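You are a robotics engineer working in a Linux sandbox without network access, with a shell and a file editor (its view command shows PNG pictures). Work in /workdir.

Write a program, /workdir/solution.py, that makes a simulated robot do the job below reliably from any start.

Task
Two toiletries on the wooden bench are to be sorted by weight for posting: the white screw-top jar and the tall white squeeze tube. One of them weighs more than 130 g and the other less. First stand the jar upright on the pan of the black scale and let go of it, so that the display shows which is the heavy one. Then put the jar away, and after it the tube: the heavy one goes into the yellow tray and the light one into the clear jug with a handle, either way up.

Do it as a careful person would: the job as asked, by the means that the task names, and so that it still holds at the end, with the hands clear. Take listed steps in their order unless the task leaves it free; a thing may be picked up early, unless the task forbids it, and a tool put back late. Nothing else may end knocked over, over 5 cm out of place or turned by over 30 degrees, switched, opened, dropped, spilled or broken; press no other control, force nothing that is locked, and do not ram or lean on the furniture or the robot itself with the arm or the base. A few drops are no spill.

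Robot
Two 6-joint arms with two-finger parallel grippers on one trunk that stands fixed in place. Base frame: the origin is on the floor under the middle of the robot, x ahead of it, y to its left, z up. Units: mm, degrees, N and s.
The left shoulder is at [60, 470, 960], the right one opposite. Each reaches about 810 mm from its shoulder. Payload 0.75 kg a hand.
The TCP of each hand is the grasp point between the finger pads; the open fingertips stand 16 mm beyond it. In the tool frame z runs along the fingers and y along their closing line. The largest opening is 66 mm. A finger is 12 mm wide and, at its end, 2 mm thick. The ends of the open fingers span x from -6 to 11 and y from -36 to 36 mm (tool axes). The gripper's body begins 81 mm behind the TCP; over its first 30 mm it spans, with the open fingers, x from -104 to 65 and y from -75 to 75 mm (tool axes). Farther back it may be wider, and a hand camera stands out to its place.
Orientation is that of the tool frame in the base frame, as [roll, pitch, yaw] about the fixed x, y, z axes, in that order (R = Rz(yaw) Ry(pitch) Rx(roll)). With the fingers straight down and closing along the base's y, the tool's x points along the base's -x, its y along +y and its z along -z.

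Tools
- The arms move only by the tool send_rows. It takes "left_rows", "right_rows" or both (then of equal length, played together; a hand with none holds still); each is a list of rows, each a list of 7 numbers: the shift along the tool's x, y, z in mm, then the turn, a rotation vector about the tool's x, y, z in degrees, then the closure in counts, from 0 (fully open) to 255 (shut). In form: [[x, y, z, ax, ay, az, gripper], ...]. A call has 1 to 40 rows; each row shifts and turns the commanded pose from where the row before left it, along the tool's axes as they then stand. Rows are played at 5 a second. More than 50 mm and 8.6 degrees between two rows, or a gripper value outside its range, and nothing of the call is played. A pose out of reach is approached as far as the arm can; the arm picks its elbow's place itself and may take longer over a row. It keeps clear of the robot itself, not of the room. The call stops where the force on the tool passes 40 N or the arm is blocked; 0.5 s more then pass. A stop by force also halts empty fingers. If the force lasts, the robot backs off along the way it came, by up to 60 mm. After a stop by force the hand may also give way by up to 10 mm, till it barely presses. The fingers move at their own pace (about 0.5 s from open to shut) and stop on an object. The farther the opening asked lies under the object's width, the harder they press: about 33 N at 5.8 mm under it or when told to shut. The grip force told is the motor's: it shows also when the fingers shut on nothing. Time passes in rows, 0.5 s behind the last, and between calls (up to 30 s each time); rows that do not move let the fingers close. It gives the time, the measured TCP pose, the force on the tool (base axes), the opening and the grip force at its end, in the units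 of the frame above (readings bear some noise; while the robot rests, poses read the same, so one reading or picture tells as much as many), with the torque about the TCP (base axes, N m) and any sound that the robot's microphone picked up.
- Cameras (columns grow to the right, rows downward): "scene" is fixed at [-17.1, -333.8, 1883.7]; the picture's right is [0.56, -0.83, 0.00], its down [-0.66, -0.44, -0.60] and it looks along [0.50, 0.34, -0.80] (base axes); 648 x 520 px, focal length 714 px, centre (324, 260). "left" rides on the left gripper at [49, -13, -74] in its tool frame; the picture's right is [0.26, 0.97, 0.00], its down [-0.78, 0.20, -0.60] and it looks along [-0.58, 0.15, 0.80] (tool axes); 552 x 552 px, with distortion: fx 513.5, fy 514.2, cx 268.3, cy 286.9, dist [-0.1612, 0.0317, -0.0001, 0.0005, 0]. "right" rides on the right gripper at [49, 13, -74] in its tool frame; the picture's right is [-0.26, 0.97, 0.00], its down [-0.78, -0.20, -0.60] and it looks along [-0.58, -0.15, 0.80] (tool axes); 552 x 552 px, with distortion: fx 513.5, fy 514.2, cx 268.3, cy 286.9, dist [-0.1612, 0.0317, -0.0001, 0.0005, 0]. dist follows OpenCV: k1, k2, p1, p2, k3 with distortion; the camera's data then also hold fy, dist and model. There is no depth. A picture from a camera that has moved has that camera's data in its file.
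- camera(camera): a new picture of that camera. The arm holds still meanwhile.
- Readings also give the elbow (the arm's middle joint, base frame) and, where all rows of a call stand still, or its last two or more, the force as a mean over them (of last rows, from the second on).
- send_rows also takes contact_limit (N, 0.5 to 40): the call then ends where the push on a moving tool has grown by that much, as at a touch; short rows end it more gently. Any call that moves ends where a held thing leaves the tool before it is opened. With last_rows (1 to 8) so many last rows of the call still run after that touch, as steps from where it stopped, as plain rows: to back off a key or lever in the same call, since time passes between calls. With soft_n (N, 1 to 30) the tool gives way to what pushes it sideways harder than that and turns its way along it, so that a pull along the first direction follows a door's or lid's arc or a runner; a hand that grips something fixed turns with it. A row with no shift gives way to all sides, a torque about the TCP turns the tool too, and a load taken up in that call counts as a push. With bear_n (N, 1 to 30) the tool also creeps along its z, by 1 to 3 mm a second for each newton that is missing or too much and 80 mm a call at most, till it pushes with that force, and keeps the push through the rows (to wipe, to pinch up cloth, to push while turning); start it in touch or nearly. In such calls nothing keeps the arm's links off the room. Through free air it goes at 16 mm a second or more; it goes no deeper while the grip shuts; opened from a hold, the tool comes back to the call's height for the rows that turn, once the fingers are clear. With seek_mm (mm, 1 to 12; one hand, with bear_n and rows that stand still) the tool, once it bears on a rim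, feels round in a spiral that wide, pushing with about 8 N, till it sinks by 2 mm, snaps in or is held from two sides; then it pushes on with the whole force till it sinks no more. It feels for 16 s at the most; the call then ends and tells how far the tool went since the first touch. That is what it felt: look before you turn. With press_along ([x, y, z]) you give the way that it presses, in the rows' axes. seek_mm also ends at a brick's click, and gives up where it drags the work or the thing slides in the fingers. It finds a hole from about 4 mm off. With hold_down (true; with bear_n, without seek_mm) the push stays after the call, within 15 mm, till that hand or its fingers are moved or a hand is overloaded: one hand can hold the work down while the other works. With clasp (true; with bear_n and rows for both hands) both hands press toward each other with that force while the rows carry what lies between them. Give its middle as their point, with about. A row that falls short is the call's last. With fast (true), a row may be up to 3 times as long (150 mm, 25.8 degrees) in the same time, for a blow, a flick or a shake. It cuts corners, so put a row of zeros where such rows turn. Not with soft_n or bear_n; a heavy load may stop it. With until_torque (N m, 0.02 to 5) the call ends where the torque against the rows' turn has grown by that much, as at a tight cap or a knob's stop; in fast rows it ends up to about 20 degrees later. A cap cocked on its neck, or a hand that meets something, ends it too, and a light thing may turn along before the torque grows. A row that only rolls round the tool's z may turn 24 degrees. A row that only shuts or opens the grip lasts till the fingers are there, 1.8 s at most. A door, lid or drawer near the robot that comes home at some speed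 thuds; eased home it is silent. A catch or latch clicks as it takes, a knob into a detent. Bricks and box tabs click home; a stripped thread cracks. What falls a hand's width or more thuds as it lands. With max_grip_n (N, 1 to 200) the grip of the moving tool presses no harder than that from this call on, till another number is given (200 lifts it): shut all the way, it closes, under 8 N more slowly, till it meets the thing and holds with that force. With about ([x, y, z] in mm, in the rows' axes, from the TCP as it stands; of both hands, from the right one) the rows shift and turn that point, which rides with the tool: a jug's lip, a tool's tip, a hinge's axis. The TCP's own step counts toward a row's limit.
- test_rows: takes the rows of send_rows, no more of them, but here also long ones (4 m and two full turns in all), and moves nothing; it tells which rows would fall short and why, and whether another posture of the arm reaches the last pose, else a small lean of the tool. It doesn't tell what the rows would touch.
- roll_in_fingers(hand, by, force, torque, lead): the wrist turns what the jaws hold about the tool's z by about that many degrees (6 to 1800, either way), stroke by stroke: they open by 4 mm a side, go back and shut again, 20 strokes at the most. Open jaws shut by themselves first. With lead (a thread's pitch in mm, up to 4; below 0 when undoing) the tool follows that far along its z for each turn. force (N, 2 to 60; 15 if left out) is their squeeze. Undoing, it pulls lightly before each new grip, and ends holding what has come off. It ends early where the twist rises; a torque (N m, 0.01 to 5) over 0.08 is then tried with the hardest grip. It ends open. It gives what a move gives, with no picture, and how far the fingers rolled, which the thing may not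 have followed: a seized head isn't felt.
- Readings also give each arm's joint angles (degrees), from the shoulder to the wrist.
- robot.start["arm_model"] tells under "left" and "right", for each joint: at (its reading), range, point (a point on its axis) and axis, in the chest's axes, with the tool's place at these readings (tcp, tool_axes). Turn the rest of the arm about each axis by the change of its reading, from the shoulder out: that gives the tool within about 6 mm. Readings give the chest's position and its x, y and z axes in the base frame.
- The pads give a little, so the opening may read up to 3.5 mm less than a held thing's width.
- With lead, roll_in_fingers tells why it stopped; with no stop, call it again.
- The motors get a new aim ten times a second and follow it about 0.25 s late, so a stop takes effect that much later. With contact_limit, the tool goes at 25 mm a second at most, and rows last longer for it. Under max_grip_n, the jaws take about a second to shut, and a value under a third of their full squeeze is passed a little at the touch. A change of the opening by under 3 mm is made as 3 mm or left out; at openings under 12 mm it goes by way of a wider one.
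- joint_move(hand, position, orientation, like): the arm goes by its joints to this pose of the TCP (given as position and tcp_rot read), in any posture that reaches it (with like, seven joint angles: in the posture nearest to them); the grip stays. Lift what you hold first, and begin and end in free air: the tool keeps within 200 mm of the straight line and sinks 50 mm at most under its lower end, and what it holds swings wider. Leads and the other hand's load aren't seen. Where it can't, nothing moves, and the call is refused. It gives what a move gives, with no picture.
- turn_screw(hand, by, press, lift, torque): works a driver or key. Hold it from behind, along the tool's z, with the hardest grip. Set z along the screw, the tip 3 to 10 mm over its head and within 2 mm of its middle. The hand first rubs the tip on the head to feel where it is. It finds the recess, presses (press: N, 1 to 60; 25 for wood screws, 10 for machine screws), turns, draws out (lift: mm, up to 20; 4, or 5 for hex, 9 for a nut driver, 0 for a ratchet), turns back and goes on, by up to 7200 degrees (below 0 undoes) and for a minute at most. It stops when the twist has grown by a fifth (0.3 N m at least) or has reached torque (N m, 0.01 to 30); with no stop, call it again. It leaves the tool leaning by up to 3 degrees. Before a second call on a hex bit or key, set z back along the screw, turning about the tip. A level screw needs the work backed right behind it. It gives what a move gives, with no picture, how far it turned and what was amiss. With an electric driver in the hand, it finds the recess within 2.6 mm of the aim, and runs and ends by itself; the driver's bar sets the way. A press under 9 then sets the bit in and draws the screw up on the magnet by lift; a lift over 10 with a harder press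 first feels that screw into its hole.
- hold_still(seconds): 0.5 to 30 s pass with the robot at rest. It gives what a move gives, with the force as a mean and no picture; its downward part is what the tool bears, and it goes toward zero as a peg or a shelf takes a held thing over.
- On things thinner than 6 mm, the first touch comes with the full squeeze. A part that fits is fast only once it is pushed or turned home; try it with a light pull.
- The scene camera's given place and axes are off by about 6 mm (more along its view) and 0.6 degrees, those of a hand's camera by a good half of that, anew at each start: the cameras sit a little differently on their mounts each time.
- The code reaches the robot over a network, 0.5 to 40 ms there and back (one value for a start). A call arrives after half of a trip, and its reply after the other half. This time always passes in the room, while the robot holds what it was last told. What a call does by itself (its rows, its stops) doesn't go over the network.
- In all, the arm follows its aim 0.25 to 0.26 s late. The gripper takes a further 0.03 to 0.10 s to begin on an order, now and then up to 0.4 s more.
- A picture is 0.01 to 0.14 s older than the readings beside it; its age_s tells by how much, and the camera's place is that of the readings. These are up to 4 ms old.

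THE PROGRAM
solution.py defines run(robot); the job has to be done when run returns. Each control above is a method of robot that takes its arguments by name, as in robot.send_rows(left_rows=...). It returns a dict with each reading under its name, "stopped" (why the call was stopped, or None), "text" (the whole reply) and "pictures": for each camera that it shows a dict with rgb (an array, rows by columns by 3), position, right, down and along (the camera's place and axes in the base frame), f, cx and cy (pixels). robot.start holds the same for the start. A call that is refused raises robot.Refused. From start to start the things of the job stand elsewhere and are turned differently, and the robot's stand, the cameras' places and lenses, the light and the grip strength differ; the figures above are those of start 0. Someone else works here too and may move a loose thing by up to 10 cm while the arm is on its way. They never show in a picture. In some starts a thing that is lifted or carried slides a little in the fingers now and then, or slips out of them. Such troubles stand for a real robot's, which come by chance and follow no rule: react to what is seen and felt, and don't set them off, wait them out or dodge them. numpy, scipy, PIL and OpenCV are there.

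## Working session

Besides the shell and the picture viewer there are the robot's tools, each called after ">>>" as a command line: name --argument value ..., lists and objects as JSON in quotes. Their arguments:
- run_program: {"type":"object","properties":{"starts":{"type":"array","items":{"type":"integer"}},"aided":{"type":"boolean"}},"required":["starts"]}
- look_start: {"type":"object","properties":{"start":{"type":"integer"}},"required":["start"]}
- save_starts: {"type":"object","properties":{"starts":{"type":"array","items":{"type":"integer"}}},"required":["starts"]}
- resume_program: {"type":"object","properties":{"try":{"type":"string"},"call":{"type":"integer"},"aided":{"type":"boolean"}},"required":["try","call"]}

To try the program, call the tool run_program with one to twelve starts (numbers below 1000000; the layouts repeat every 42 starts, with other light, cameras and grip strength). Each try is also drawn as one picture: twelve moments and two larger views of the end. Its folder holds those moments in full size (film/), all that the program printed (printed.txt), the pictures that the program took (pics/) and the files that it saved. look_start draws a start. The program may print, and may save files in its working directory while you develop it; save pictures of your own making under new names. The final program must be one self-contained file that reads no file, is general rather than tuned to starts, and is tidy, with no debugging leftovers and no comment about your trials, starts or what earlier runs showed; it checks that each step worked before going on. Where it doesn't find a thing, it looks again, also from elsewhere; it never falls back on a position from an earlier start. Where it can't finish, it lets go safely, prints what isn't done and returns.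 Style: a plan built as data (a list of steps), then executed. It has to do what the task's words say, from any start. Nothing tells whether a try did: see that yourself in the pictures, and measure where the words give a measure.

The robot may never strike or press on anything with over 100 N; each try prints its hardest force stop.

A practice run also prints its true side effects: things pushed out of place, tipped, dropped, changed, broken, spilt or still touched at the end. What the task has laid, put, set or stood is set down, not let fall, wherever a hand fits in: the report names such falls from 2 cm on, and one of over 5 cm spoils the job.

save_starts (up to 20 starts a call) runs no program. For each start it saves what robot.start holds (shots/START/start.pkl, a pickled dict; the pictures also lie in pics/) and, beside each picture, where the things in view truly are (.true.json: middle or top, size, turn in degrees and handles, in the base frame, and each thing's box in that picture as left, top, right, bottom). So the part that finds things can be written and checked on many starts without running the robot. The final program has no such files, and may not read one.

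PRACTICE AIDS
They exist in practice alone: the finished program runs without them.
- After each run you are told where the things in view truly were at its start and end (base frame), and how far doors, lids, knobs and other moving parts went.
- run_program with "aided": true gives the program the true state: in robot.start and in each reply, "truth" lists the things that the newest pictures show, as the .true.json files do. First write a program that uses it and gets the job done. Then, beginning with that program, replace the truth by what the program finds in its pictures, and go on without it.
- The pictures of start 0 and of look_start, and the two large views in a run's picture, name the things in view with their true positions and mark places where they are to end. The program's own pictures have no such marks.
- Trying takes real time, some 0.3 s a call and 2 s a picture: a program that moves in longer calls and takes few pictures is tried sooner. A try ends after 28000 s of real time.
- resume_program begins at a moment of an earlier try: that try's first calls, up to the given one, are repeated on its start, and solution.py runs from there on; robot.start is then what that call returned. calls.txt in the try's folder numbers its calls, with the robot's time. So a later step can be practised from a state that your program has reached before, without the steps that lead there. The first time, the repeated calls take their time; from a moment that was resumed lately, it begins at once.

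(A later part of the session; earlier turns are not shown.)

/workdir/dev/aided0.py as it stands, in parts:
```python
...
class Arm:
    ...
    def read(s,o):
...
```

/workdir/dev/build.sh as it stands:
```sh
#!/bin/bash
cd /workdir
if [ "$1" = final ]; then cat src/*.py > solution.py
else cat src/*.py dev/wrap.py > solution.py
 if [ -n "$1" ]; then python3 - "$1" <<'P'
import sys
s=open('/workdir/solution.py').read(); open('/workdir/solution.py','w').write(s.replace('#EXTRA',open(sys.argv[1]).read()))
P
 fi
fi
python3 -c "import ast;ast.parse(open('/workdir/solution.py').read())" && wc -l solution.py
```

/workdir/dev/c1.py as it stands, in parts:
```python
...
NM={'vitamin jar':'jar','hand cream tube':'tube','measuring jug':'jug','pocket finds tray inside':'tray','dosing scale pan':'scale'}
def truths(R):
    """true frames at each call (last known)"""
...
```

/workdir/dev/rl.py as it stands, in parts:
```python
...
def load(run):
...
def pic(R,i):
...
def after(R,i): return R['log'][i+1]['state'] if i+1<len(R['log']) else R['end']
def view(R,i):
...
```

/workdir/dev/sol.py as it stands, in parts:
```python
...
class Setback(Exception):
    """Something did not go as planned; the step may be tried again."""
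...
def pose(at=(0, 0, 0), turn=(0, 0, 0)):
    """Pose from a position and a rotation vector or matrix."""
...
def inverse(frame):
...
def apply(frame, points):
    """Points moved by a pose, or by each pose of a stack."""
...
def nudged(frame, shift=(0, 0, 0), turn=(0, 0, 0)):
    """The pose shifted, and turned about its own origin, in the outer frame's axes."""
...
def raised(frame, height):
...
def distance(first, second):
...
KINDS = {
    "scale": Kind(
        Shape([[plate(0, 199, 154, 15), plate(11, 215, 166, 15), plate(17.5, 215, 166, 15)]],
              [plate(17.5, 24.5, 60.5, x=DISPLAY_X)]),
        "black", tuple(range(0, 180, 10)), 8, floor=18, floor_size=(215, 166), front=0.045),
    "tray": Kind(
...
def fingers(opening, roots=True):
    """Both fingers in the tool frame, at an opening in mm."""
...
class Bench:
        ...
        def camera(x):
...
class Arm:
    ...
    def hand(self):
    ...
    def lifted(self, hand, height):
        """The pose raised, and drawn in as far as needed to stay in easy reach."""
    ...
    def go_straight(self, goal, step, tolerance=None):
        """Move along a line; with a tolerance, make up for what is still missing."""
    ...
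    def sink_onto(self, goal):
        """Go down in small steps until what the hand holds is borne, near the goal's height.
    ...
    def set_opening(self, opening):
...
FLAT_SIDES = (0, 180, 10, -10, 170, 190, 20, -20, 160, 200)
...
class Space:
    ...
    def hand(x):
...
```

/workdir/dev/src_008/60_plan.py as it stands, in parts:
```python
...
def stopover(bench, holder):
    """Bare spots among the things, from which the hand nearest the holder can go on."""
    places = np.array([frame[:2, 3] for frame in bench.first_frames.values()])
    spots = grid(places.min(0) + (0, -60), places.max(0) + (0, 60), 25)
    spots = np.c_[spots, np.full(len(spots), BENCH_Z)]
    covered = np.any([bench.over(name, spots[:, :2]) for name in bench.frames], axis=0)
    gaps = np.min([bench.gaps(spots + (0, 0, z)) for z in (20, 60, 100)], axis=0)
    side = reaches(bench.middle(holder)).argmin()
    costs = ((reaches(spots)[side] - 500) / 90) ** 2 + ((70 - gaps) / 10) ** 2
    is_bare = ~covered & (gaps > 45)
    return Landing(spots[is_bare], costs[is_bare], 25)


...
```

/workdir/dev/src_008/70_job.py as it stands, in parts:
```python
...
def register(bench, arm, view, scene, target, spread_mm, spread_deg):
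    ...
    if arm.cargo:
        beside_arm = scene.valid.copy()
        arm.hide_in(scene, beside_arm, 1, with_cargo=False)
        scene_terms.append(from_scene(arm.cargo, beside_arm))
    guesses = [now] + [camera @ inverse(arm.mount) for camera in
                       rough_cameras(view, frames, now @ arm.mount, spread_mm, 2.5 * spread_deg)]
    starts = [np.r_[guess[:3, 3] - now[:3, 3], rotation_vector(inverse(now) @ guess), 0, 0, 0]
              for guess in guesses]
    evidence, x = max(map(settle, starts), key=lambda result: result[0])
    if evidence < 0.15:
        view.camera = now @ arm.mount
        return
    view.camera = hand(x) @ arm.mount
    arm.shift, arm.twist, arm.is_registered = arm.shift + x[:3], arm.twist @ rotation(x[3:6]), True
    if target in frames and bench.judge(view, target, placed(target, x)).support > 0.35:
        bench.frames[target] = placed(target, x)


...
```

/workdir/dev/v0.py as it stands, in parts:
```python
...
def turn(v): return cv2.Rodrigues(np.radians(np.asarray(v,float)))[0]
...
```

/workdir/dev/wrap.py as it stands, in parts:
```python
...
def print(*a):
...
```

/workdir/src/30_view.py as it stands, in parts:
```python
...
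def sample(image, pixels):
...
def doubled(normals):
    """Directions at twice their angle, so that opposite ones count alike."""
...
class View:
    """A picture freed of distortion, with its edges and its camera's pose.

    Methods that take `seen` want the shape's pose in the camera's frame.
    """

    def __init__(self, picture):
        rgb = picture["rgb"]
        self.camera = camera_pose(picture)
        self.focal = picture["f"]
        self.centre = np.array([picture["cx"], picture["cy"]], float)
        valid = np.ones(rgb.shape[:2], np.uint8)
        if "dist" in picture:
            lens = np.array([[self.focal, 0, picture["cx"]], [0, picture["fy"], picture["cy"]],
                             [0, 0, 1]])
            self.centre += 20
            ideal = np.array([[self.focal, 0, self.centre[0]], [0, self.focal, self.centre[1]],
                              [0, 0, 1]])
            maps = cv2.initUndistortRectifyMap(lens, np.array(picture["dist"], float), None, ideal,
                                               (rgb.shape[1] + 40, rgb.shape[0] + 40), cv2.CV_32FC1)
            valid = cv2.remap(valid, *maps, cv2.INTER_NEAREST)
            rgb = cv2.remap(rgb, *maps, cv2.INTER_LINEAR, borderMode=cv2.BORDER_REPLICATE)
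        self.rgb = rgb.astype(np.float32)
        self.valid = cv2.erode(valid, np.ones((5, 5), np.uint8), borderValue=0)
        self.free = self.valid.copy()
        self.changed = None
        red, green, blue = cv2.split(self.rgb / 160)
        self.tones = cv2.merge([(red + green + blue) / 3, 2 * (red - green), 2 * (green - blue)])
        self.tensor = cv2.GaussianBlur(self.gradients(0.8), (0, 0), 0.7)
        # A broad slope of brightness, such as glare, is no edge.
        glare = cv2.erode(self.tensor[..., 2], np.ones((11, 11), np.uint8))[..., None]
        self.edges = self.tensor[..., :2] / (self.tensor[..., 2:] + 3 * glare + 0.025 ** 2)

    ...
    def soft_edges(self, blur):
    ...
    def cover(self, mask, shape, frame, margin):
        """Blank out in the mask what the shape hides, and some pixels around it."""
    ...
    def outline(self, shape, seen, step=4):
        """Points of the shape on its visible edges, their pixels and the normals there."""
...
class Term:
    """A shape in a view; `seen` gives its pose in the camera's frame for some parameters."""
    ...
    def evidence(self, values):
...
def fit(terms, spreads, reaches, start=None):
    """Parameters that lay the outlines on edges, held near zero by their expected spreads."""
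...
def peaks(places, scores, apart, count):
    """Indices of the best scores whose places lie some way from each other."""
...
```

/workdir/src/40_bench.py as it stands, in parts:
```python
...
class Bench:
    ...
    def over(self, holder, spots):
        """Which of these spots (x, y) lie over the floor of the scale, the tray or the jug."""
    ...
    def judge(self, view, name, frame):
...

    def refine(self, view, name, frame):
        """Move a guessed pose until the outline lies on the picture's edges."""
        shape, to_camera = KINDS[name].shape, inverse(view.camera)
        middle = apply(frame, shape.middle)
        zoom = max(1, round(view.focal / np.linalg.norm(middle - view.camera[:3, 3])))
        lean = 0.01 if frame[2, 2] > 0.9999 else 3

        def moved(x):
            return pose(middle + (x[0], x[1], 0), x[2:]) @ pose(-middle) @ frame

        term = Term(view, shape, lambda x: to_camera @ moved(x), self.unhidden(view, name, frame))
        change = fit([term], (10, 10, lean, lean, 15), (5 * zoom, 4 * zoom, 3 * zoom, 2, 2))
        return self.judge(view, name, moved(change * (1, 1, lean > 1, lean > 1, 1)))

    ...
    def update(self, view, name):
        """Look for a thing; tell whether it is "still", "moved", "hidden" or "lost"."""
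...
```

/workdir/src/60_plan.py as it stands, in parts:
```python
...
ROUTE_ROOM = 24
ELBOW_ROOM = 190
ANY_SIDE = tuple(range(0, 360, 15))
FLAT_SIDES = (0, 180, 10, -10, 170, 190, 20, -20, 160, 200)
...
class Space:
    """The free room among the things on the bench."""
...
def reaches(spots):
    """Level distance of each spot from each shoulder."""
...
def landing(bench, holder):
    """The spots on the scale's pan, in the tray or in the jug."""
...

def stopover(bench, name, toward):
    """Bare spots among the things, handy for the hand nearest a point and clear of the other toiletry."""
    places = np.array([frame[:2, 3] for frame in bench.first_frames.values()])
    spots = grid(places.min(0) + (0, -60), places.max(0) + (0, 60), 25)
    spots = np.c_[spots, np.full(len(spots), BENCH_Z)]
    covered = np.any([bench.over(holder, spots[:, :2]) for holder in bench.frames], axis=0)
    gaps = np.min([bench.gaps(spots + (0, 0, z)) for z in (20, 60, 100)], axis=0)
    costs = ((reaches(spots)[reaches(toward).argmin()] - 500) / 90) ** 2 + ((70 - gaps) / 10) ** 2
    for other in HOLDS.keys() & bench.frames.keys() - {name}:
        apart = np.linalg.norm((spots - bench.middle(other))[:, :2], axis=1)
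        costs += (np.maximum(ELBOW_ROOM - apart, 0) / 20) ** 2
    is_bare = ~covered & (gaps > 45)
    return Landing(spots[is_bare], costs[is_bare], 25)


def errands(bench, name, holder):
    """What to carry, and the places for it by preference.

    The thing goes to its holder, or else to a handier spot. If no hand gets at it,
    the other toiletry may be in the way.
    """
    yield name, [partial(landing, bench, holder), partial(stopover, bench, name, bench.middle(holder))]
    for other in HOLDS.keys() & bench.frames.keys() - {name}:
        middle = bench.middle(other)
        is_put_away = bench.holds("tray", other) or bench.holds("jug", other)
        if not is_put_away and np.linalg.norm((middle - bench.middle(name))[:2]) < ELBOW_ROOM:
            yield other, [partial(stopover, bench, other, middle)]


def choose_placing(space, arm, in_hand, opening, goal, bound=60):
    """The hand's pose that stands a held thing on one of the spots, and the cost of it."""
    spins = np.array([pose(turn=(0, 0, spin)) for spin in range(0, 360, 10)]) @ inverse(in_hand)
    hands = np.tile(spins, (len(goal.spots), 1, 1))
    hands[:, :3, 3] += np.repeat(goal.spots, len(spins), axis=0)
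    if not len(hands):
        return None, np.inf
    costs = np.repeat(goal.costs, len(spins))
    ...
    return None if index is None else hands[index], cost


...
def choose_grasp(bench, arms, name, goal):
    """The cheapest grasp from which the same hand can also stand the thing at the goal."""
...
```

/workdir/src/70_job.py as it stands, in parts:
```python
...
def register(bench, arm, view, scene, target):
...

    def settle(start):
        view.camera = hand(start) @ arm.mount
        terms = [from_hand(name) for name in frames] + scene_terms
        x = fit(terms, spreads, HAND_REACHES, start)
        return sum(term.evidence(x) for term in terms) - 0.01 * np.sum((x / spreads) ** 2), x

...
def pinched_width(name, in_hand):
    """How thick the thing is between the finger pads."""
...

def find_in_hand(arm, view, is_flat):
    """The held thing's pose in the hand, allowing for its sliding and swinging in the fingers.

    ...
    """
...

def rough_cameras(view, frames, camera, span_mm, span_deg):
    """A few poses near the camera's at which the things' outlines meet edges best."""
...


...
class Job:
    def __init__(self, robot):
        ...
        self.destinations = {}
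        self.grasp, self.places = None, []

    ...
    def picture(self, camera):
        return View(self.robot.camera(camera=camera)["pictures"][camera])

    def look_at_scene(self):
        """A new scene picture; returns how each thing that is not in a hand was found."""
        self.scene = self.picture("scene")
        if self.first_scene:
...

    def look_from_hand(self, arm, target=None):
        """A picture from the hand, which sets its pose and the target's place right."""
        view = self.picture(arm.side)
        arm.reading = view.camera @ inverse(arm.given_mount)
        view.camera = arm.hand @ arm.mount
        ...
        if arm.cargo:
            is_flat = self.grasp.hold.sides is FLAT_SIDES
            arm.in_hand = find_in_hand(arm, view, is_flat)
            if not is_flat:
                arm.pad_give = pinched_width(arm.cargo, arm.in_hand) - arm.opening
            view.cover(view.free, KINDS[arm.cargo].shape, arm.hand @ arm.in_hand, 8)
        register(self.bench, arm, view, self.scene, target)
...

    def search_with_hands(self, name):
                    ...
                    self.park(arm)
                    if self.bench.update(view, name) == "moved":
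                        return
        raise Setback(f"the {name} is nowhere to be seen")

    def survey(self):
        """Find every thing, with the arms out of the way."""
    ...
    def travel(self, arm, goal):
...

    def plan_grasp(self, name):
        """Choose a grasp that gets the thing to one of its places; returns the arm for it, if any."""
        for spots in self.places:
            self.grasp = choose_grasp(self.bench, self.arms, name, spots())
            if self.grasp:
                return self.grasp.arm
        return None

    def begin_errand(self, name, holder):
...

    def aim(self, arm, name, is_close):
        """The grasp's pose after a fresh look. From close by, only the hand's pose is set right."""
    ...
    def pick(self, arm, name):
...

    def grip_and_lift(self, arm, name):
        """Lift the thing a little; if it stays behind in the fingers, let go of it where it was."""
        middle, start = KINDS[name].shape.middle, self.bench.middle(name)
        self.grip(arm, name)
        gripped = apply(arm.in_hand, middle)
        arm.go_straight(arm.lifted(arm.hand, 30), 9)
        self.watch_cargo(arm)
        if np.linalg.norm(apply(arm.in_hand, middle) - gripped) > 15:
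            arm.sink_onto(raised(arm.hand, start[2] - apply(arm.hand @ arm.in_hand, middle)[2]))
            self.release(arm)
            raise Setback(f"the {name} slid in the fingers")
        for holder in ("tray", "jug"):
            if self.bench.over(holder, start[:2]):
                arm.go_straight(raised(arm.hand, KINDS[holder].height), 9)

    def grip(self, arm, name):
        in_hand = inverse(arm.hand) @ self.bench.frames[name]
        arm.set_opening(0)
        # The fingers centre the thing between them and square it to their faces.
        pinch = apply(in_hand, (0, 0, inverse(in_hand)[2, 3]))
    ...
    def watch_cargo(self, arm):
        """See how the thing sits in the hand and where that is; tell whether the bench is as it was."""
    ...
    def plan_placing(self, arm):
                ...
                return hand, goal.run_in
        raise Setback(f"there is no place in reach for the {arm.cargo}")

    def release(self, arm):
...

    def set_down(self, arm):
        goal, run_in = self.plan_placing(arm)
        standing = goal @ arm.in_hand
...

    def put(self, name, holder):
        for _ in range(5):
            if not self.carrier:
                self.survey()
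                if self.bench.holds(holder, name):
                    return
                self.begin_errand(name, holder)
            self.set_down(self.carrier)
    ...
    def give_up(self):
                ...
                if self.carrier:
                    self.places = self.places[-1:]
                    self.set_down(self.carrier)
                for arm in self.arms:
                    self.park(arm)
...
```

View /workdir/dev/m1.png

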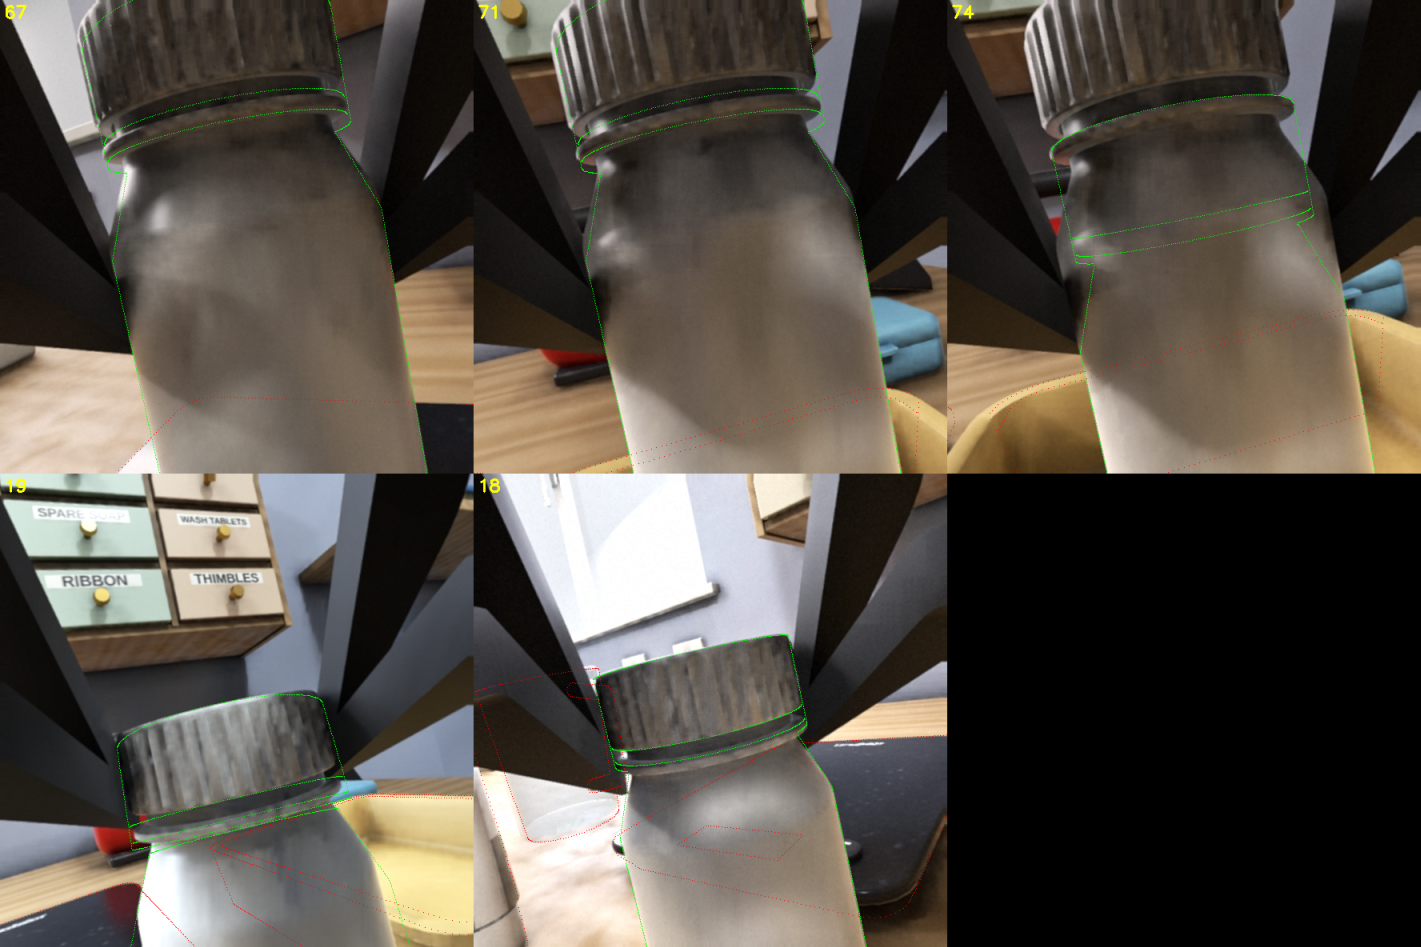

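```bash
cd /workdir/dev && cat > ds.py <<'P'
"""dataset of in-hand pictures"""
from c1 import *
D=[]
for d in sorted(glob.glob('/workdir/runs/0*')):
    run=d.split('/')[-1]
    if run<'009': continue
    try: R=load(run); T=truths(R)
    except Exception as e: print(run,repr(e)); continue
    prev=None; n0=0
    for i,L in enumerate(R['log'][:260]):
        st=after(R,i); pre=L['state']
        if pre is None: continue
        for s in ('left','right'):
            if st['arms'][s]['cargo'] and not pre['arms'][s]['cargo']: prev=(st['arms'][s]['opening'],st['arms'][s]['in_hand'])
        if L['name']!='camera' or L['args']['camera']=='scene': continue
        c=L['args']['camera']; A=pre['arms'][c]; n=A['cargo']
        if not n or prev is None: continue
        if n not in {NM.get(t['name']) for t in L['reply'].get('truth',[])}: continue
        B=st['arms'][c]; e=B['hand'][:3,3]
        near=min((k for k in ('scale','tray','jug') if k in st['frames'] and k in T[i]),key=lambda k:np.linalg.norm(st['frames'][k][:2,3]-e[:2]))
        centre=T[i][n][2]-(T[i][near][0][:3,3]-st['frames'][near][:3,3])
        D.append(dict(run=run,i=i+1,name=n,pic=pic(R,i)[1],hand=B['hand'],mount=A['mount'],in_hand=A['in_hand'],opening=A['opening'],was=prev[0],centre=centre,tilt=T[i][n][1]))
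        prev=(A['opening'],None)
pickle.dump(D,open('/tmp/inhand.pkl','wb'))
print(len(D),sum(d['name']=='jar' for d in D))
for d in D:
    E=d['centre']-apply(d['hand']@d['in_hand'],(0,0,51 if d['name']=='jar' else 90))
    if np.abs(E).max()>7: print(d['run'],d['i'],d['name'],E.round(),d['was'],d['opening'],d['tilt'])
P
python3 ds.py
```

```text
272 146
009_start12 105 tube [0. 8. 1.] 14.2 14.2 1
009_start14 91 tube [  5.  -7. -24.] 14.2 8.0 3
009_start14 95 tube [ 1.  6. -8.] 8.0 4.4 6
009_start14 98 tube [0. 9. 1.] 4.4 4.0 6
009_start14 101 tube [ 0. 10.  0.] 4.0 3.4 5
009_start8 23 jar [  1.  -3. -35.] 48.6 41.9 1
009_start9 95 tube [ -2.  -9. -36.] 13.7 5.0 4
009_start9 99 tube [-11.   8.  -0.] 5.0 5.0 21
010_start3 19 jar [  1.  -4. -29.] 47.7 42.9 1
010_start9 100 tube [ 0. -2. -9.] 14.0 12.2 1
012_start23 20 jar [ -2.   1. -27.] 48.8 40.9 1
013_start20 53 tube [ 1.  6. 23.] 28.7 28.7 178
013_start20 67 tube [ 2.  7. 19.] 28.7 28.7 178
013_start20 71 tube [ 3.  9. 16.] 28.7 28.1 177
013_start20 74 tube [ 1.  9. 20.] 28.1 28.1 178
013_start20 77 tube [ 2.  8. 19.] 28.1 28.1 178
013_start24 47 tube [-9.  6.  3.] 28.9 28.9 176
013_start24 50 tube [-8.  6.  3.] 28.9 28.6 176
013_start25 84 tube [1. 0. 9.] 28.6 28.6 176
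015_start20 18 jar [  3.   1. -30.] 47.9 49.5 1
016_start24 40 tube [-11.  18.   9.] 29.9 29.9 91
016_start24 43 tube [-9. 19. 15.] 29.9 29.9 91
016_start24 47 tube [-8.  7. 23.] 29.9 29.9 171
016_start24 50 tube [-10.   6.  23.] 29.9 29.9 171
016_start24 53 tube [-8.  4. 21.] 29.9 29.9 171
016_start24 68 tube [-9.  4. 20.] 29.9 29.9 170
016_start24 72 tube [-8.  6. 21.] 29.9 29.6 169
016_start24 75 tube [-8.  5. 21.] 29.6 29.6 169
016_start24 78 tube [-8.  5. 21.] 29.6 29.6 169
016_start24 93 tube [-10.   6.  21.] 29.6 29.6 168
016_start24 97 tube [-4.  1. 20.] 29.6 29.6 166
016_start24 100 tube [-4.  1. 21.] 29.6 29.6 166
016_start24 103 tube [-7.  3. 19.] 29.6 29.6 166
```

```bash
cd /workdir && python3 - <<'P'
p='src/30_view.py'; s=open(p).read()
s=s.replace('''    Methods that take `seen` want the shape's pose in the camera's frame.
    """

    def __init__(self, picture):
''','''    Methods that take `seen` want the shape's pose in the camera's frame.
    """

    def __init__(self, picture, shrink=1):
''')
s=s.replace('''            rgb = cv2.remap(rgb, *maps, cv2.INTER_LINEAR, borderMode=cv2.BORDER_REPLICATE)
''','''            rgb = cv2.remap(rgb, *maps, cv2.INTER_LINEAR, borderMode=cv2.BORDER_REPLICATE)
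        rgb, valid = (cv2.resize(image, None, fx=1 / shrink, fy=1 / shrink, interpolation=cv2.INTER_AREA)
                      for image in (rgb, valid))
        self.focal, self.centre = self.focal / shrink, (self.centre + 0.5) / shrink - 0.5
''')
open(p,'w').write(s)
P
cd dev && cat > ih3.py <<'P'
from lib import *
import types, multiprocessing as mp
cv2.setNumThreads(1)
D=[d for d in pickle.load(open('/tmp/inhand.pkl','rb')) if d['name']=='jar']
def find(arm, view, SH, REACH, BL):
    shape, to_camera = KINDS[arm.cargo].shape, inverse(arm.mount)
    down = -arm.hand[2, :3] * (1, 0, 1)
    down /= np.linalg.norm(down)
    def moved(x):
        shift = x[0] * down + x[1] * np.cross((0, 1, 0), down) + (0, x[2], 0)
        return pose(shift) @ pose(turn=x[3:]) @ arm.in_hand
    def rough_score(x):
        _, pixels, normals = view.outline(shape, to_camera @ moved(x), 2)
        return (sample(edges, pixels) * doubled(normals)).sum()
    def settle(start, freedom):
        term = Term(view, shape, lambda x: to_camera @ moved(start + x), view.free)
        x = fit([term], freedom, REACH)
        return term.evidence(x) - 0.005 * np.sum(((start + x) / (12, 3, 1, 1.5, 4, 1.5)) ** 2), start + x
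    edges = view.soft_edges(BL)
    guesses = np.array(list(product(range(-3,46,3), (-4, 0, 4), (0,), (0,), range(-16, 17, 8), (0,))))
    scores = np.array([rough_score(x) for x in guesses])
    starts = [np.zeros(6), *guesses[peaks(guesses * (1, 1, 0, 0, 0.4, 0), scores, 5, 3)]]
    res=[settle(start, (3, 3, 1, 1.5, 5, 1.5)) for start in starts]
    return [(b,x,moved(x)) for b,x in res]
def one(a):
    k,up,SH,REACH,BL=a; d=D[k]
    v=View(d['pic'],SH); v.camera=d['hand']@d['mount']; v.cover(v.free,fingers(round(d['opening'])),d['hand'],8//SH)
    ih=inverse(d['hand'])@raised(d['hand']@d['in_hand'],up)
    arm=types.SimpleNamespace(cargo='jar',mount=d['mount'],hand=d['hand'],in_hand=ih)
    res=find(arm,v,SH,REACH,BL); out=[]
    for b,x,f in res:
        g=d['hand']@f; E=d['centre']-apply(g,(0,0,51)); out.append((b,np.abs(E).max(),abs(np.degrees(np.arccos(min(1,g[2,2])))-d['tilt']),x[0]))
    return out
if __name__=='__main__':
    ks=[k for k,d in enumerate(D) if k%2==0 or (d['run'],d['i']) in (('009_start8',23),('010_start3',19),('012_start23',20),('015_start20',18),('010_start16',74),('010_start14',70))]
    for cfg in eval(sys.argv[1]):
        with mp.Pool(2) as P: R=P.map(one,[(k,0,*cfg) for k in ks])
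        best=[max(r) for r in R]; e=np.array([b[1] for b in best])
        lead=np.array([max([b[0] for b in r if b[1]<7],default=-1)-max([b[0] for b in r if b[1]>=9],default=-0.3) for r in R])
        print(cfg,'n',len(ks),'err p50/90',np.percentile(e,[50,90]).round(1),'tilt90',np.percentile([b[2] for b in best],90).round(1),'ev p5/50',np.percentile([b[0] for b in best],[5,50]).round(2),'lead',np.sort(lead)[:6].round(2),'bad',[(D[k]['run'],D[k]['i'],round(b[1])) for k,b in zip(ks,best) if b[1]>6.5],flush=True)
P
time python3 ih3.py "[(1,(20,14,10,7,5,3,2,2),6),(2,(10,7,5,3,2,2),3),(3,(7,5,4,3,2,2),2),(4,(6,4,3,2,2),1.5)]"
```

```text
(1, (20, 14, 10, 7, 5, 3, 2, 2), 6) n 75 err p50/90 [1.6 3.6] tilt90 1.3 ev p5/50 [0.16 0.31] lead [0.01 0.03 0.12 0.18 0.2  0.21] bad []
(2, (10, 7, 5, 3, 2, 2), 3) n 75 err p50/90 [1.6 3.5] tilt90 1.3 ev p5/50 [0.21 0.34] lead [0.04 0.05 0.08 0.13 0.17 0.17] bad []
(3, (7, 5, 4, 3, 2, 2), 2) n 75 err p50/90 [1.8 3.5] tilt90 1.6 ev p5/50 [0.23 0.33] lead [0.11 0.13 0.13 0.15 0.16 0.16] bad []
(4, (6, 4, 3, 2, 2), 1.5) n 75 err p50/90 [1.9 3.7] tilt90 1.9 ev p5/50 [0.2 0.3] lead [0.08 0.09 0.1  0.11 0.11 0.12] bad [('010_start3', 19, 8)]
real	0m36.821s
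user	1m5.453s
sys	0m1.918s
```

```bash
cd /workdir && python3 - <<'P'
p='src/70_job.py'; s=open(p).read()
a=s.index('def find_in_hand('); b=s.index('def rough_cameras(')
s=s[:a]+'''def slid(arm, x):
    """The held thing's pose in the hand after a shift (down, across, between the pads) and a turn."""
    down = -arm.hand[2, :3] * (1, 0, 1)
    down /= np.linalg.norm(down)
    shift = x[0] * down + x[1] * np.cross((0, 1, 0), down) + (0, x[2], 0)
    return pose(shift, x[3:]) @ arm.in_hand


def feel_in_hand(arm):
    """The pose in the hand of a thing held by its flat sides: it hangs, and its taper tells the slide."""
    poses = [slid(arm, (slide, 0, 0, 0, 0, 0)) for slide in range(0, 57, 2)]
    misfits = np.abs([pinched_width(arm.cargo, held) - arm.pad_give - arm.opening for held in poses])
    fitting = np.flatnonzero(misfits < misfits.min() + 0.7)
    return poses[0 if fitting[0] == 0 else fitting[len(fitting) // 2]]


def see_in_hand(arm, picture):
    """The held thing's pose in the hand, allowing for its sliding and swinging in the fingers."""
    shape, to_camera = KINDS[arm.cargo].shape, inverse(arm.mount)
    # So close by, the picture is out of focus.
    view = View(picture, shrink=3)
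    view.camera = arm.mount
    view.cover(view.free, fingers(round(arm.opening)), np.eye(4), 2)
    edges = view.soft_edges(2)

    def rough_score(x):
        _, pixels, normals = view.outline(shape, to_camera @ slid(arm, x), 2)
        return (sample(edges, pixels) * doubled(normals)).sum()

    def settle(start, freedom):
        term = Term(view, shape, lambda x: to_camera @ slid(arm, start + x), view.free)
        x = fit([term], freedom, (7, 5, 4, 3, 2, 2))
        return term.evidence(x) - 0.005 * np.sum(((start + x) / (12, 3, 1, 1.5, 4, 1.5)) ** 2), start + x

    guesses = np.array(list(product(range(-3, 46, 3), (-4, 0, 4), (0,), (0,), range(-16, 17, 8), (0,))))
    scores = np.array([rough_score(x) for x in guesses])
    starts = [np.zeros(6), *guesses[peaks(guesses * (1, 1, 0, 0, 0.4, 0), scores, 5, 3)]]
    kept, _ = settle(np.zeros(6), (0.01, 0.01, 1, 1.5, 0.01, 1.5))
    best, x = max((settle(start, (3, 3, 1, 1.5, 5, 1.5)) for start in starts), key=lambda result: result[0])
    arm.trace = (0, kept, best, x)
    return slid(arm, x) if best > max(kept + 0.1, 0.12) else arm.in_hand


'''+s[b:]
s=s.replace('''        view = self.picture(arm.side)
        arm.reading''','''        picture = self.picture(arm.side)
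        view = View(picture)
        arm.reading''')
s=s.replace('''            is_flat = self.grasp.hold.sides is FLAT_SIDES
            arm.in_hand = find_in_hand(arm, view, is_flat)
            if not is_flat:
                arm.pad_give = pinched_width(arm.cargo, arm.in_hand) - arm.opening
''','''            is_flat = self.grasp.hold.sides is FLAT_SIDES
            arm.in_hand = feel_in_hand(arm) if is_flat else see_in_hand(arm, picture)
''')
s=s.replace('''        return View(self.robot.camera(camera=camera)["pictures"][camera])
''','''        return self.robot.camera(camera=camera)["pictures"][camera]
''')
s=s.replace('''self.scene = self.picture("scene")''','''self.scene = View(self.picture("scene"))''')
open(p,'w').write(s)
P
cd dev && cat > ih3.py <<'P'
from lib import *
import types, multiprocessing as mp
cv2.setNumThreads(1)
D=[d for d in pickle.load(open('/tmp/inhand.pkl','rb')) if d['name']=='jar']
def one(a):
    k,up=a; d=D[k]
    ih=inverse(d['hand'])@raised(d['hand']@d['in_hand'],up)
    arm=types.SimpleNamespace(cargo='jar',mount=d['mount'],hand=d['hand'],in_hand=ih,opening=d['opening'])
    t=time.process_time(); g=d['hand']@see_in_hand(arm,d['pic']); E=d['centre']-apply(g,(0,0,51))
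    return np.abs(E).max(),abs(np.degrees(np.arccos(min(1,g[2,2])))-d['tilt']),time.process_time()-t
if __name__=='__main__':
    for up,ks in ((0,range(len(D))),(8,range(0,len(D),3)),(20,range(1,len(D),3))):
        with mp.Pool(2) as P: R=np.array(P.map(one,[(k,up) for k in ks]))
        print(up,np.percentile(R,[50,90,100],axis=0).round(1).T.tolist(),[(D[k]['run'],D[k]['i'],round(r[0])) for k,r in zip(ks,R) if r[0]>6.5],flush=True)
P
python3 ih3.py
```

```text
0 [[1.7, 3.3, 6.1], [0.4, 0.9, 177.2], [0.2, 0.2, 0.2]] []
8 [[1.7, 3.0, 5.1], [0.6, 1.7, 177.2], [0.2, 0.2, 0.2]] []
20 [[1.7, 18.5, 50.2], [0.4, 0.9, 7.0], [0.2, 0.2, 0.2]] [('009_start14', 20, 21), ('010_start14', 19, 20), ('010_start14', 67, 20), ('015_start20', 18, 50), ('015_start22', 96, 18), ('015_start22', 105, 19), ('015_start22', 114, 18)]
```

```bash
cd /workdir/dev && cat > ih4.py <<'P'
from ih3 import *
def two(a):
    k,up=a; d=D[k]
    ih=inverse(d['hand'])@raised(d['hand']@d['in_hand'],up)
    arm=types.SimpleNamespace(cargo='jar',mount=d['mount'],hand=d['hand'],in_hand=ih,opening=d['opening'])
    see_in_hand(arm,d['pic']); _,kept,best,x=arm.trace
    E=d['centre']-apply(d['hand']@slid(arm,x),(0,0,51)); E0=d['centre']-apply(d['hand']@ih,(0,0,51))
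    return best-kept,best,np.abs(E).max(),np.abs(E0).max(),x[0]
if __name__=='__main__':
    with mp.Pool(2) as P:
        R=np.array(P.map(two,[(k,0) for k in range(len(D))])); print('real'); print(R[np.argsort(-R[:,0])][:9]); print(R[np.argsort(-R[:,2])][:5])
        R=np.array(P.map(two,[(k,20) for k in range(1,len(D),3)])); print('up20'); print(R[np.argsort(R[:,0])][:9])
P
python3 ih4.py
```

```text
real
[[ 0.41  0.42  0.88 27.04 27.7 ]
 [ 0.4   0.4   2.43  1.69  2.34]
 [ 0.38  0.34  2.78  2.67  1.97]
 [ 0.38  0.37  1.67  4.12  5.82]
 [ 0.37  0.39  2.88  4.91  5.98]
 [ 0.35  0.18  2.82 28.58 31.25]
 [ 0.34  0.23  2.52 30.17 28.14]
 [ 0.33  0.33  1.31  3.29  3.75]
 [ 0.33  0.36  2.34  2.64  2.45]]
[[ 0.15  0.1   9.22  4.34  4.95]
 [ 0.14  0.27  6.14  6.32 -1.46]
 [ 0.02  0.36  5.35  5.75 -0.21]
 [ 0.01  0.16  4.96  4.19  0.  ]
 [ 0.04  0.37  4.78  4.53 -0.53]]
up20
[[-0.01  0.06 12.87 18.41  5.32]
 [ 0.02  0.01 20.69 50.17 29.46]
 [ 0.02  0.16 19.4  20.98  1.58]
 [ 0.03  0.06 15.81 17.51  1.7 ]
 [ 0.08  0.24  1.08 19.97 20.19]
 [ 0.08  0.05 10.98 18.99 33.01]
 [ 0.09  0.22  0.89 19.77 20.68]
 [ 0.11  0.26  1.79 18.94 19.26]
 [ 0.12  0.28  1.56 18.8  19.98]]
```

```bash
cd /workdir && python3 - <<'P'
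p='src/70_job.py'; s=open(p).read()
s=s.replace('''    def settle(start, freedom):
        term = Term(view, shape, lambda x: to_camera @ slid(arm, start + x), view.free)
        x = fit([term], freedom, (7, 5, 4, 3, 2, 2))
''','''    def settle(start):
        term = Term(view, shape, lambda x: to_camera @ slid(arm, start + x), view.free)
        x = fit([term], (3, 3, 1, 1.5, 5, 1.5), (7, 5, 4, 3, 2, 2))
''')
s=s.replace('''    kept, _ = settle(np.zeros(6), (0.01, 0.01, 1, 1.5, 0.01, 1.5))
    best, x = max((settle(start, (3, 3, 1, 1.5, 5, 1.5)) for start in starts), key=lambda result: result[0])
    arm.trace = (0, kept, best, x)
    return slid(arm, x) if best > max(kept + 0.1, 0.12) else arm.in_hand
''','''    evidence, x = max(map(settle, starts), key=lambda result: result[0])
    return slid(arm, x) if evidence > 0.12 else arm.in_hand
''')
open(p,'w').write(s)
P
cd dev; python3 ih3.py; sed -i "s/if verbose and hasattr(a,'trace'): .*/pass/" rp.py; (python3 rp.py q 010_start14 010_start16 015_start20 012_start23 > /tmp/a.txt 2>&1 & python3 rp.py q 010_start3 016_start24 013_start20 013_start24 > /tmp/b.txt 2>&1; wait; cat /tmp/a.txt /tmp/b.txt | cut -c1-900)
```

```text
0 [[1.7, 3.4, 6.1], [0.5, 1.3, 177.2], [0.2, 0.2, 0.2]] []
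8 [[1.7, 3.0, 5.1], [0.6, 1.7, 177.2], [0.2, 0.2, 0.2]] []
20 [[1.6, 6.8, 50.2], [0.4, 0.9, 7.0], [0.2, 0.2, 0.2]] [('009_start14', 20, 19), ('015_start20', 18, 50), ('015_start22', 96, 18), ('015_start22', 105, 19), ('015_start22', 114, 18)]
010_start14 
010_start16 
015_start20 28r in 6/0.3 | 41:('jar', 404, 0.61, 0.1, 0.47, False) | 60r in 12/0.6 | 64r in 9/0.9
012_start23 29:('jar', 4, 1.0, 0.74, 0.88, True)
010_start3 19r in 7/0.2 E[ 3 -8  4] t1/10 | 28:('jar', 4, 1.0, 0.69, 0.85, True) | 30:('jar', 4, 1.0, 0.67, 0.85, True) | 170l in 0/0.0 E[0 3 6] t2/0 | 173l in 1/0.3 E[1 3 6] t1/1 | 176l in 3/0.2 E[2 1 5] t2/0 | 191:('tube', 4, 1.0, 0.26, 0.56, True)
016_start24 28:('tube', 173, 1.0, -0.05, 0.66, False) | 40l in 6/0.6 E[-11  18   9] t91/95 | 43l in 1/0.3 E[-11  19  10] t91/95 | 47l in 0/0.0 E[-3  6 23] t171/175 | 50l in 1/0.3 E[-4  6 23] t171/175 | 53l in 6/0.2 E[-1  1 20] t171/175 | 68l in 0/0.1 E[-2  2 20] t170/176 | 72l in 0/0.0 E[-2  3 20] t169/175 | 75l in 1/0.1 E[-1  2 20] t169/175 | 78l in 1/0.1 E[-2  2 20] t169/175 | 93l in 4/0.5 E[-3  3 20] t168/176 | 97l in 0/0.0 E[ 2 -1 20] t166/174 | 100l in 1/0.2 E[ 3 -1 21] t166/174 | 103l in 7/1.1 E[-1  1 19] t166/173 | 122:('jug', 15, 1.0, 0.2, 0.64, True) | 122:('tube', 12, 1.0, -0.14, 0.62, True)
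013_start20 27:('tube', 90, 1.0, 0.12, 0.87, False) | 50l in 0/0.0 E[ 1 -1 18] t179/179 | 53l in 0/0.0 E[ 1 -1 18] t178/179 | 67l in 0/0.0 E[ 2 -1 16] t178/178 | 71l in 5/0.2 E[ 2 -4  9] t177/178 | 74l in 3/0.2 E[ 3 -6  8] t178/179 | 77l in 0/0.1 E[ 2 -7  8] t178/179 | 95:('tube', 12, 1.0, 0.06, 0.69, True)
013_start24 27:('tube', 155, 1.0, 0.05, 0.72, False) | 47l in 0/0.0 E[0 4 5] t176/178 | 50l in 0/0.0 E[0 4 5] t176/178 | 67:('tube', 100, 1.0, 0.16, 0.85, False)
```

```bash
cd /workdir && python3 - <<'P'
p='src/60_plan.py'; s=open(p).read()
a=s.index('def errands('); b=s.index('def choose_placing(')
s=s[:a]+s[b:]
s=s.replace('''def stopover(bench, name, toward):
    """Bare spots among the things, handy for the hand nearest a point and clear of the other toiletry."""
''','''def stopover(bench, name, holder):
    """Bare spots among the things, handy for the hand nearest the holder."""
''')
s=s.replace('''    covered = np.any([bench.over(holder, spots[:, :2]) for holder in bench.frames], axis=0)
''','''    covered = np.any([bench.over(other, spots[:, :2]) for other in bench.frames], axis=0)
''')
s=s.replace("reaches(toward).argmin()","reaches(bench.middle(holder)).argmin()")
s=s.replace("np.maximum(ELBOW_ROOM - apart, 0)","np.maximum(190 - apart, 0)").replace("ELBOW_ROOM = 190\n","")
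open(p,'w').write(s)
p='src/70_job.py'; s=open(p).read()
a=s.index('    def plan_grasp('); b=s.index('    def aim(')
s=s[:a]+'''    def landings(self, name):
        """Where to take the thing: to its holder, or else to a spot from which that is easier."""
        yield landing(self.bench, self.holder)
        yield stopover(self.bench, name, self.holder)

    def plan_grasp(self, name):
        for goal in self.landings(name):
            self.grasp = choose_grasp(self.bench, self.arms, name, goal)
            if self.grasp:
                return self.grasp.arm
        raise Setback(f"no hand can get at the {name}")

'''+s[b:]
a=s.index('    def grip_and_lift('); b=s.index('    def grip(')
s=s[:a]+'''    def grip_and_lift(self, arm, name):
        """Lift the thing a little; if it stays behind in the fingers, begin again."""
        middle, start = KINDS[name].shape.middle, self.bench.middle(name)
        self.grip(arm, name)
        gripped = apply(arm.in_hand, middle)
        arm.go_straight(arm.lifted(arm.hand, 30), 9)
        self.watch_cargo(arm)
        if np.linalg.norm(apply(arm.in_hand, middle) - gripped) > 15:
            self.put_back(arm)
            raise Setback(f"the {name} slid in the fingers")
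        for holder in ("tray", "jug"):
            if self.bench.over(holder, start[:2]):
                arm.go_straight(raised(arm.hand, KINDS[holder].height), 9)

'''+s[b:]
s=s.replace('''        in_hand = inverse(arm.hand) @ self.bench.frames[name]
        arm.set_opening(0)
''','''        self.taken_from = arm.hand, self.bench.middle(name)
        in_hand = inverse(arm.hand) @ self.bench.frames[name]
        arm.set_opening(0)
''')
s=s.replace('''        for spots in self.places:
            goal = spots()
            hand, _ = choose_placing(Space(self.bench), arm, in_hand, self.grasp.hold.width, goal)
            if hand is not None:
                return hand, goal.run_in
        raise''','''        for goal in self.landings(arm.cargo):
            hand, _ = choose_placing(Space(self.bench), arm, in_hand, self.grasp.hold.width, goal)
            if hand is not None:
                return hand, goal.run_in
        name = arm.cargo
        self.put_back(arm)
        raise''').replace('''there is no place in reach for the {arm.cargo}")''','''there is no place in reach for the {name}")''')
s=s.replace('''    def set_down(self, arm):
''','''    def put_back(self, arm):
        """Let go of the held thing where it was taken from."""
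        hand, middle = self.taken_from
        goal = nudged(hand, middle - apply(hand @ arm.in_hand, KINDS[arm.cargo].shape.middle))
        if distance(arm.hand, goal) > 35:
            self.travel(arm, raised(goal, 20))
        arm.sink_onto(goal)
        self.release(arm)

    def set_down(self, arm):
''')
s=s.replace('''    def put(self, name, holder):
        for _ in range(5):
''','''    def put(self, name, holder):
        self.holder = holder
        for _ in range(5):
''')
s=s.replace("self.begin_errand(name, holder)","self.pick(self.plan_grasp(name), name)")
s=s.replace('''                    self.places = self.places[-1:]
                    self.set_down(self.carrier)
''','''                    self.put_back(self.carrier)
''')
s=s.replace("self.grasp, self.places = None, []","self.holder = self.grasp = self.taken_from = None")
s=s.replace('''                    if self.bench.update(view, name) == "moved":
                        return
''','''                    if self.bench.update(view, name) == "moved":
                        if not self.bench.belies(self.scene, name):
                            return
                        del self.bench.frames[name]
''')
open(p,'w').write(s)
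p='src/40_bench.py'; s=open(p).read()
s=s.replace('''    def refine(self, view, name, frame):
''','''    def belies(self, scene, name):
        """Whether the scene camera has a good view of the thing's place, and nothing new is there."""
        sighting = self.judge(scene, name, self.frames[name])
        return name in self.first_frames and sighting.visible > 0.6 and sighting.likeness < 0.2

    def refine(self, view, name, frame):
''')
open(p,'w').write(s)
P
grep -n "places\|partial" src/*.py; dev/build.sh
```

```text
src/10_head.py:8:from functools import cached_property, lru_cache, partial
src/30_view.py:215:def peaks(places, scores, apart, count):
src/30_view.py:216:    """Indices of the best scores whose places lie some way from each other."""
src/30_view.py:219:        if all(np.linalg.norm(places[index] - places[other]) > apart for other in chosen):
src/40_bench.py:211:        """Set the camera's pose right along with the things' places, from their known sizes."""
src/60_plan.py:146:    places = np.array([frame[:2, 3] for frame in bench.first_frames.values()])
src/60_plan.py:147:    spots = grid(places.min(0) + (0, -60), places.max(0) + (0, 60), 25)
src/70_job.py:110:        for store, places in ((points, pixels), (tips, pixels + normals)):
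src/70_job.py:111:            store.append((np.c_[(places - view.centre) / view.focal, np.ones(len(own))] * depths)[near])
src/70_job.py:175:        """Look over the bench from several places, beginning where the thing was last."""
src/70_job.py:176:        places = [np.array([x, y, BENCH_Z]) for x, y in product((500, 650), (0, -250, 250))]
src/70_job.py:178:            places.insert(0, self.bench.middle(name))
src/70_job.py:180:        for place in places:
1776 solution.py
```

```bash
cd /workdir && sed -i 's/cached_property, lru_cache, partial/cached_property, lru_cache/' src/10_head.py && dev/build.sh && grep -c "_dropping" solution.py
```

```text
1776 solution.py
0
```

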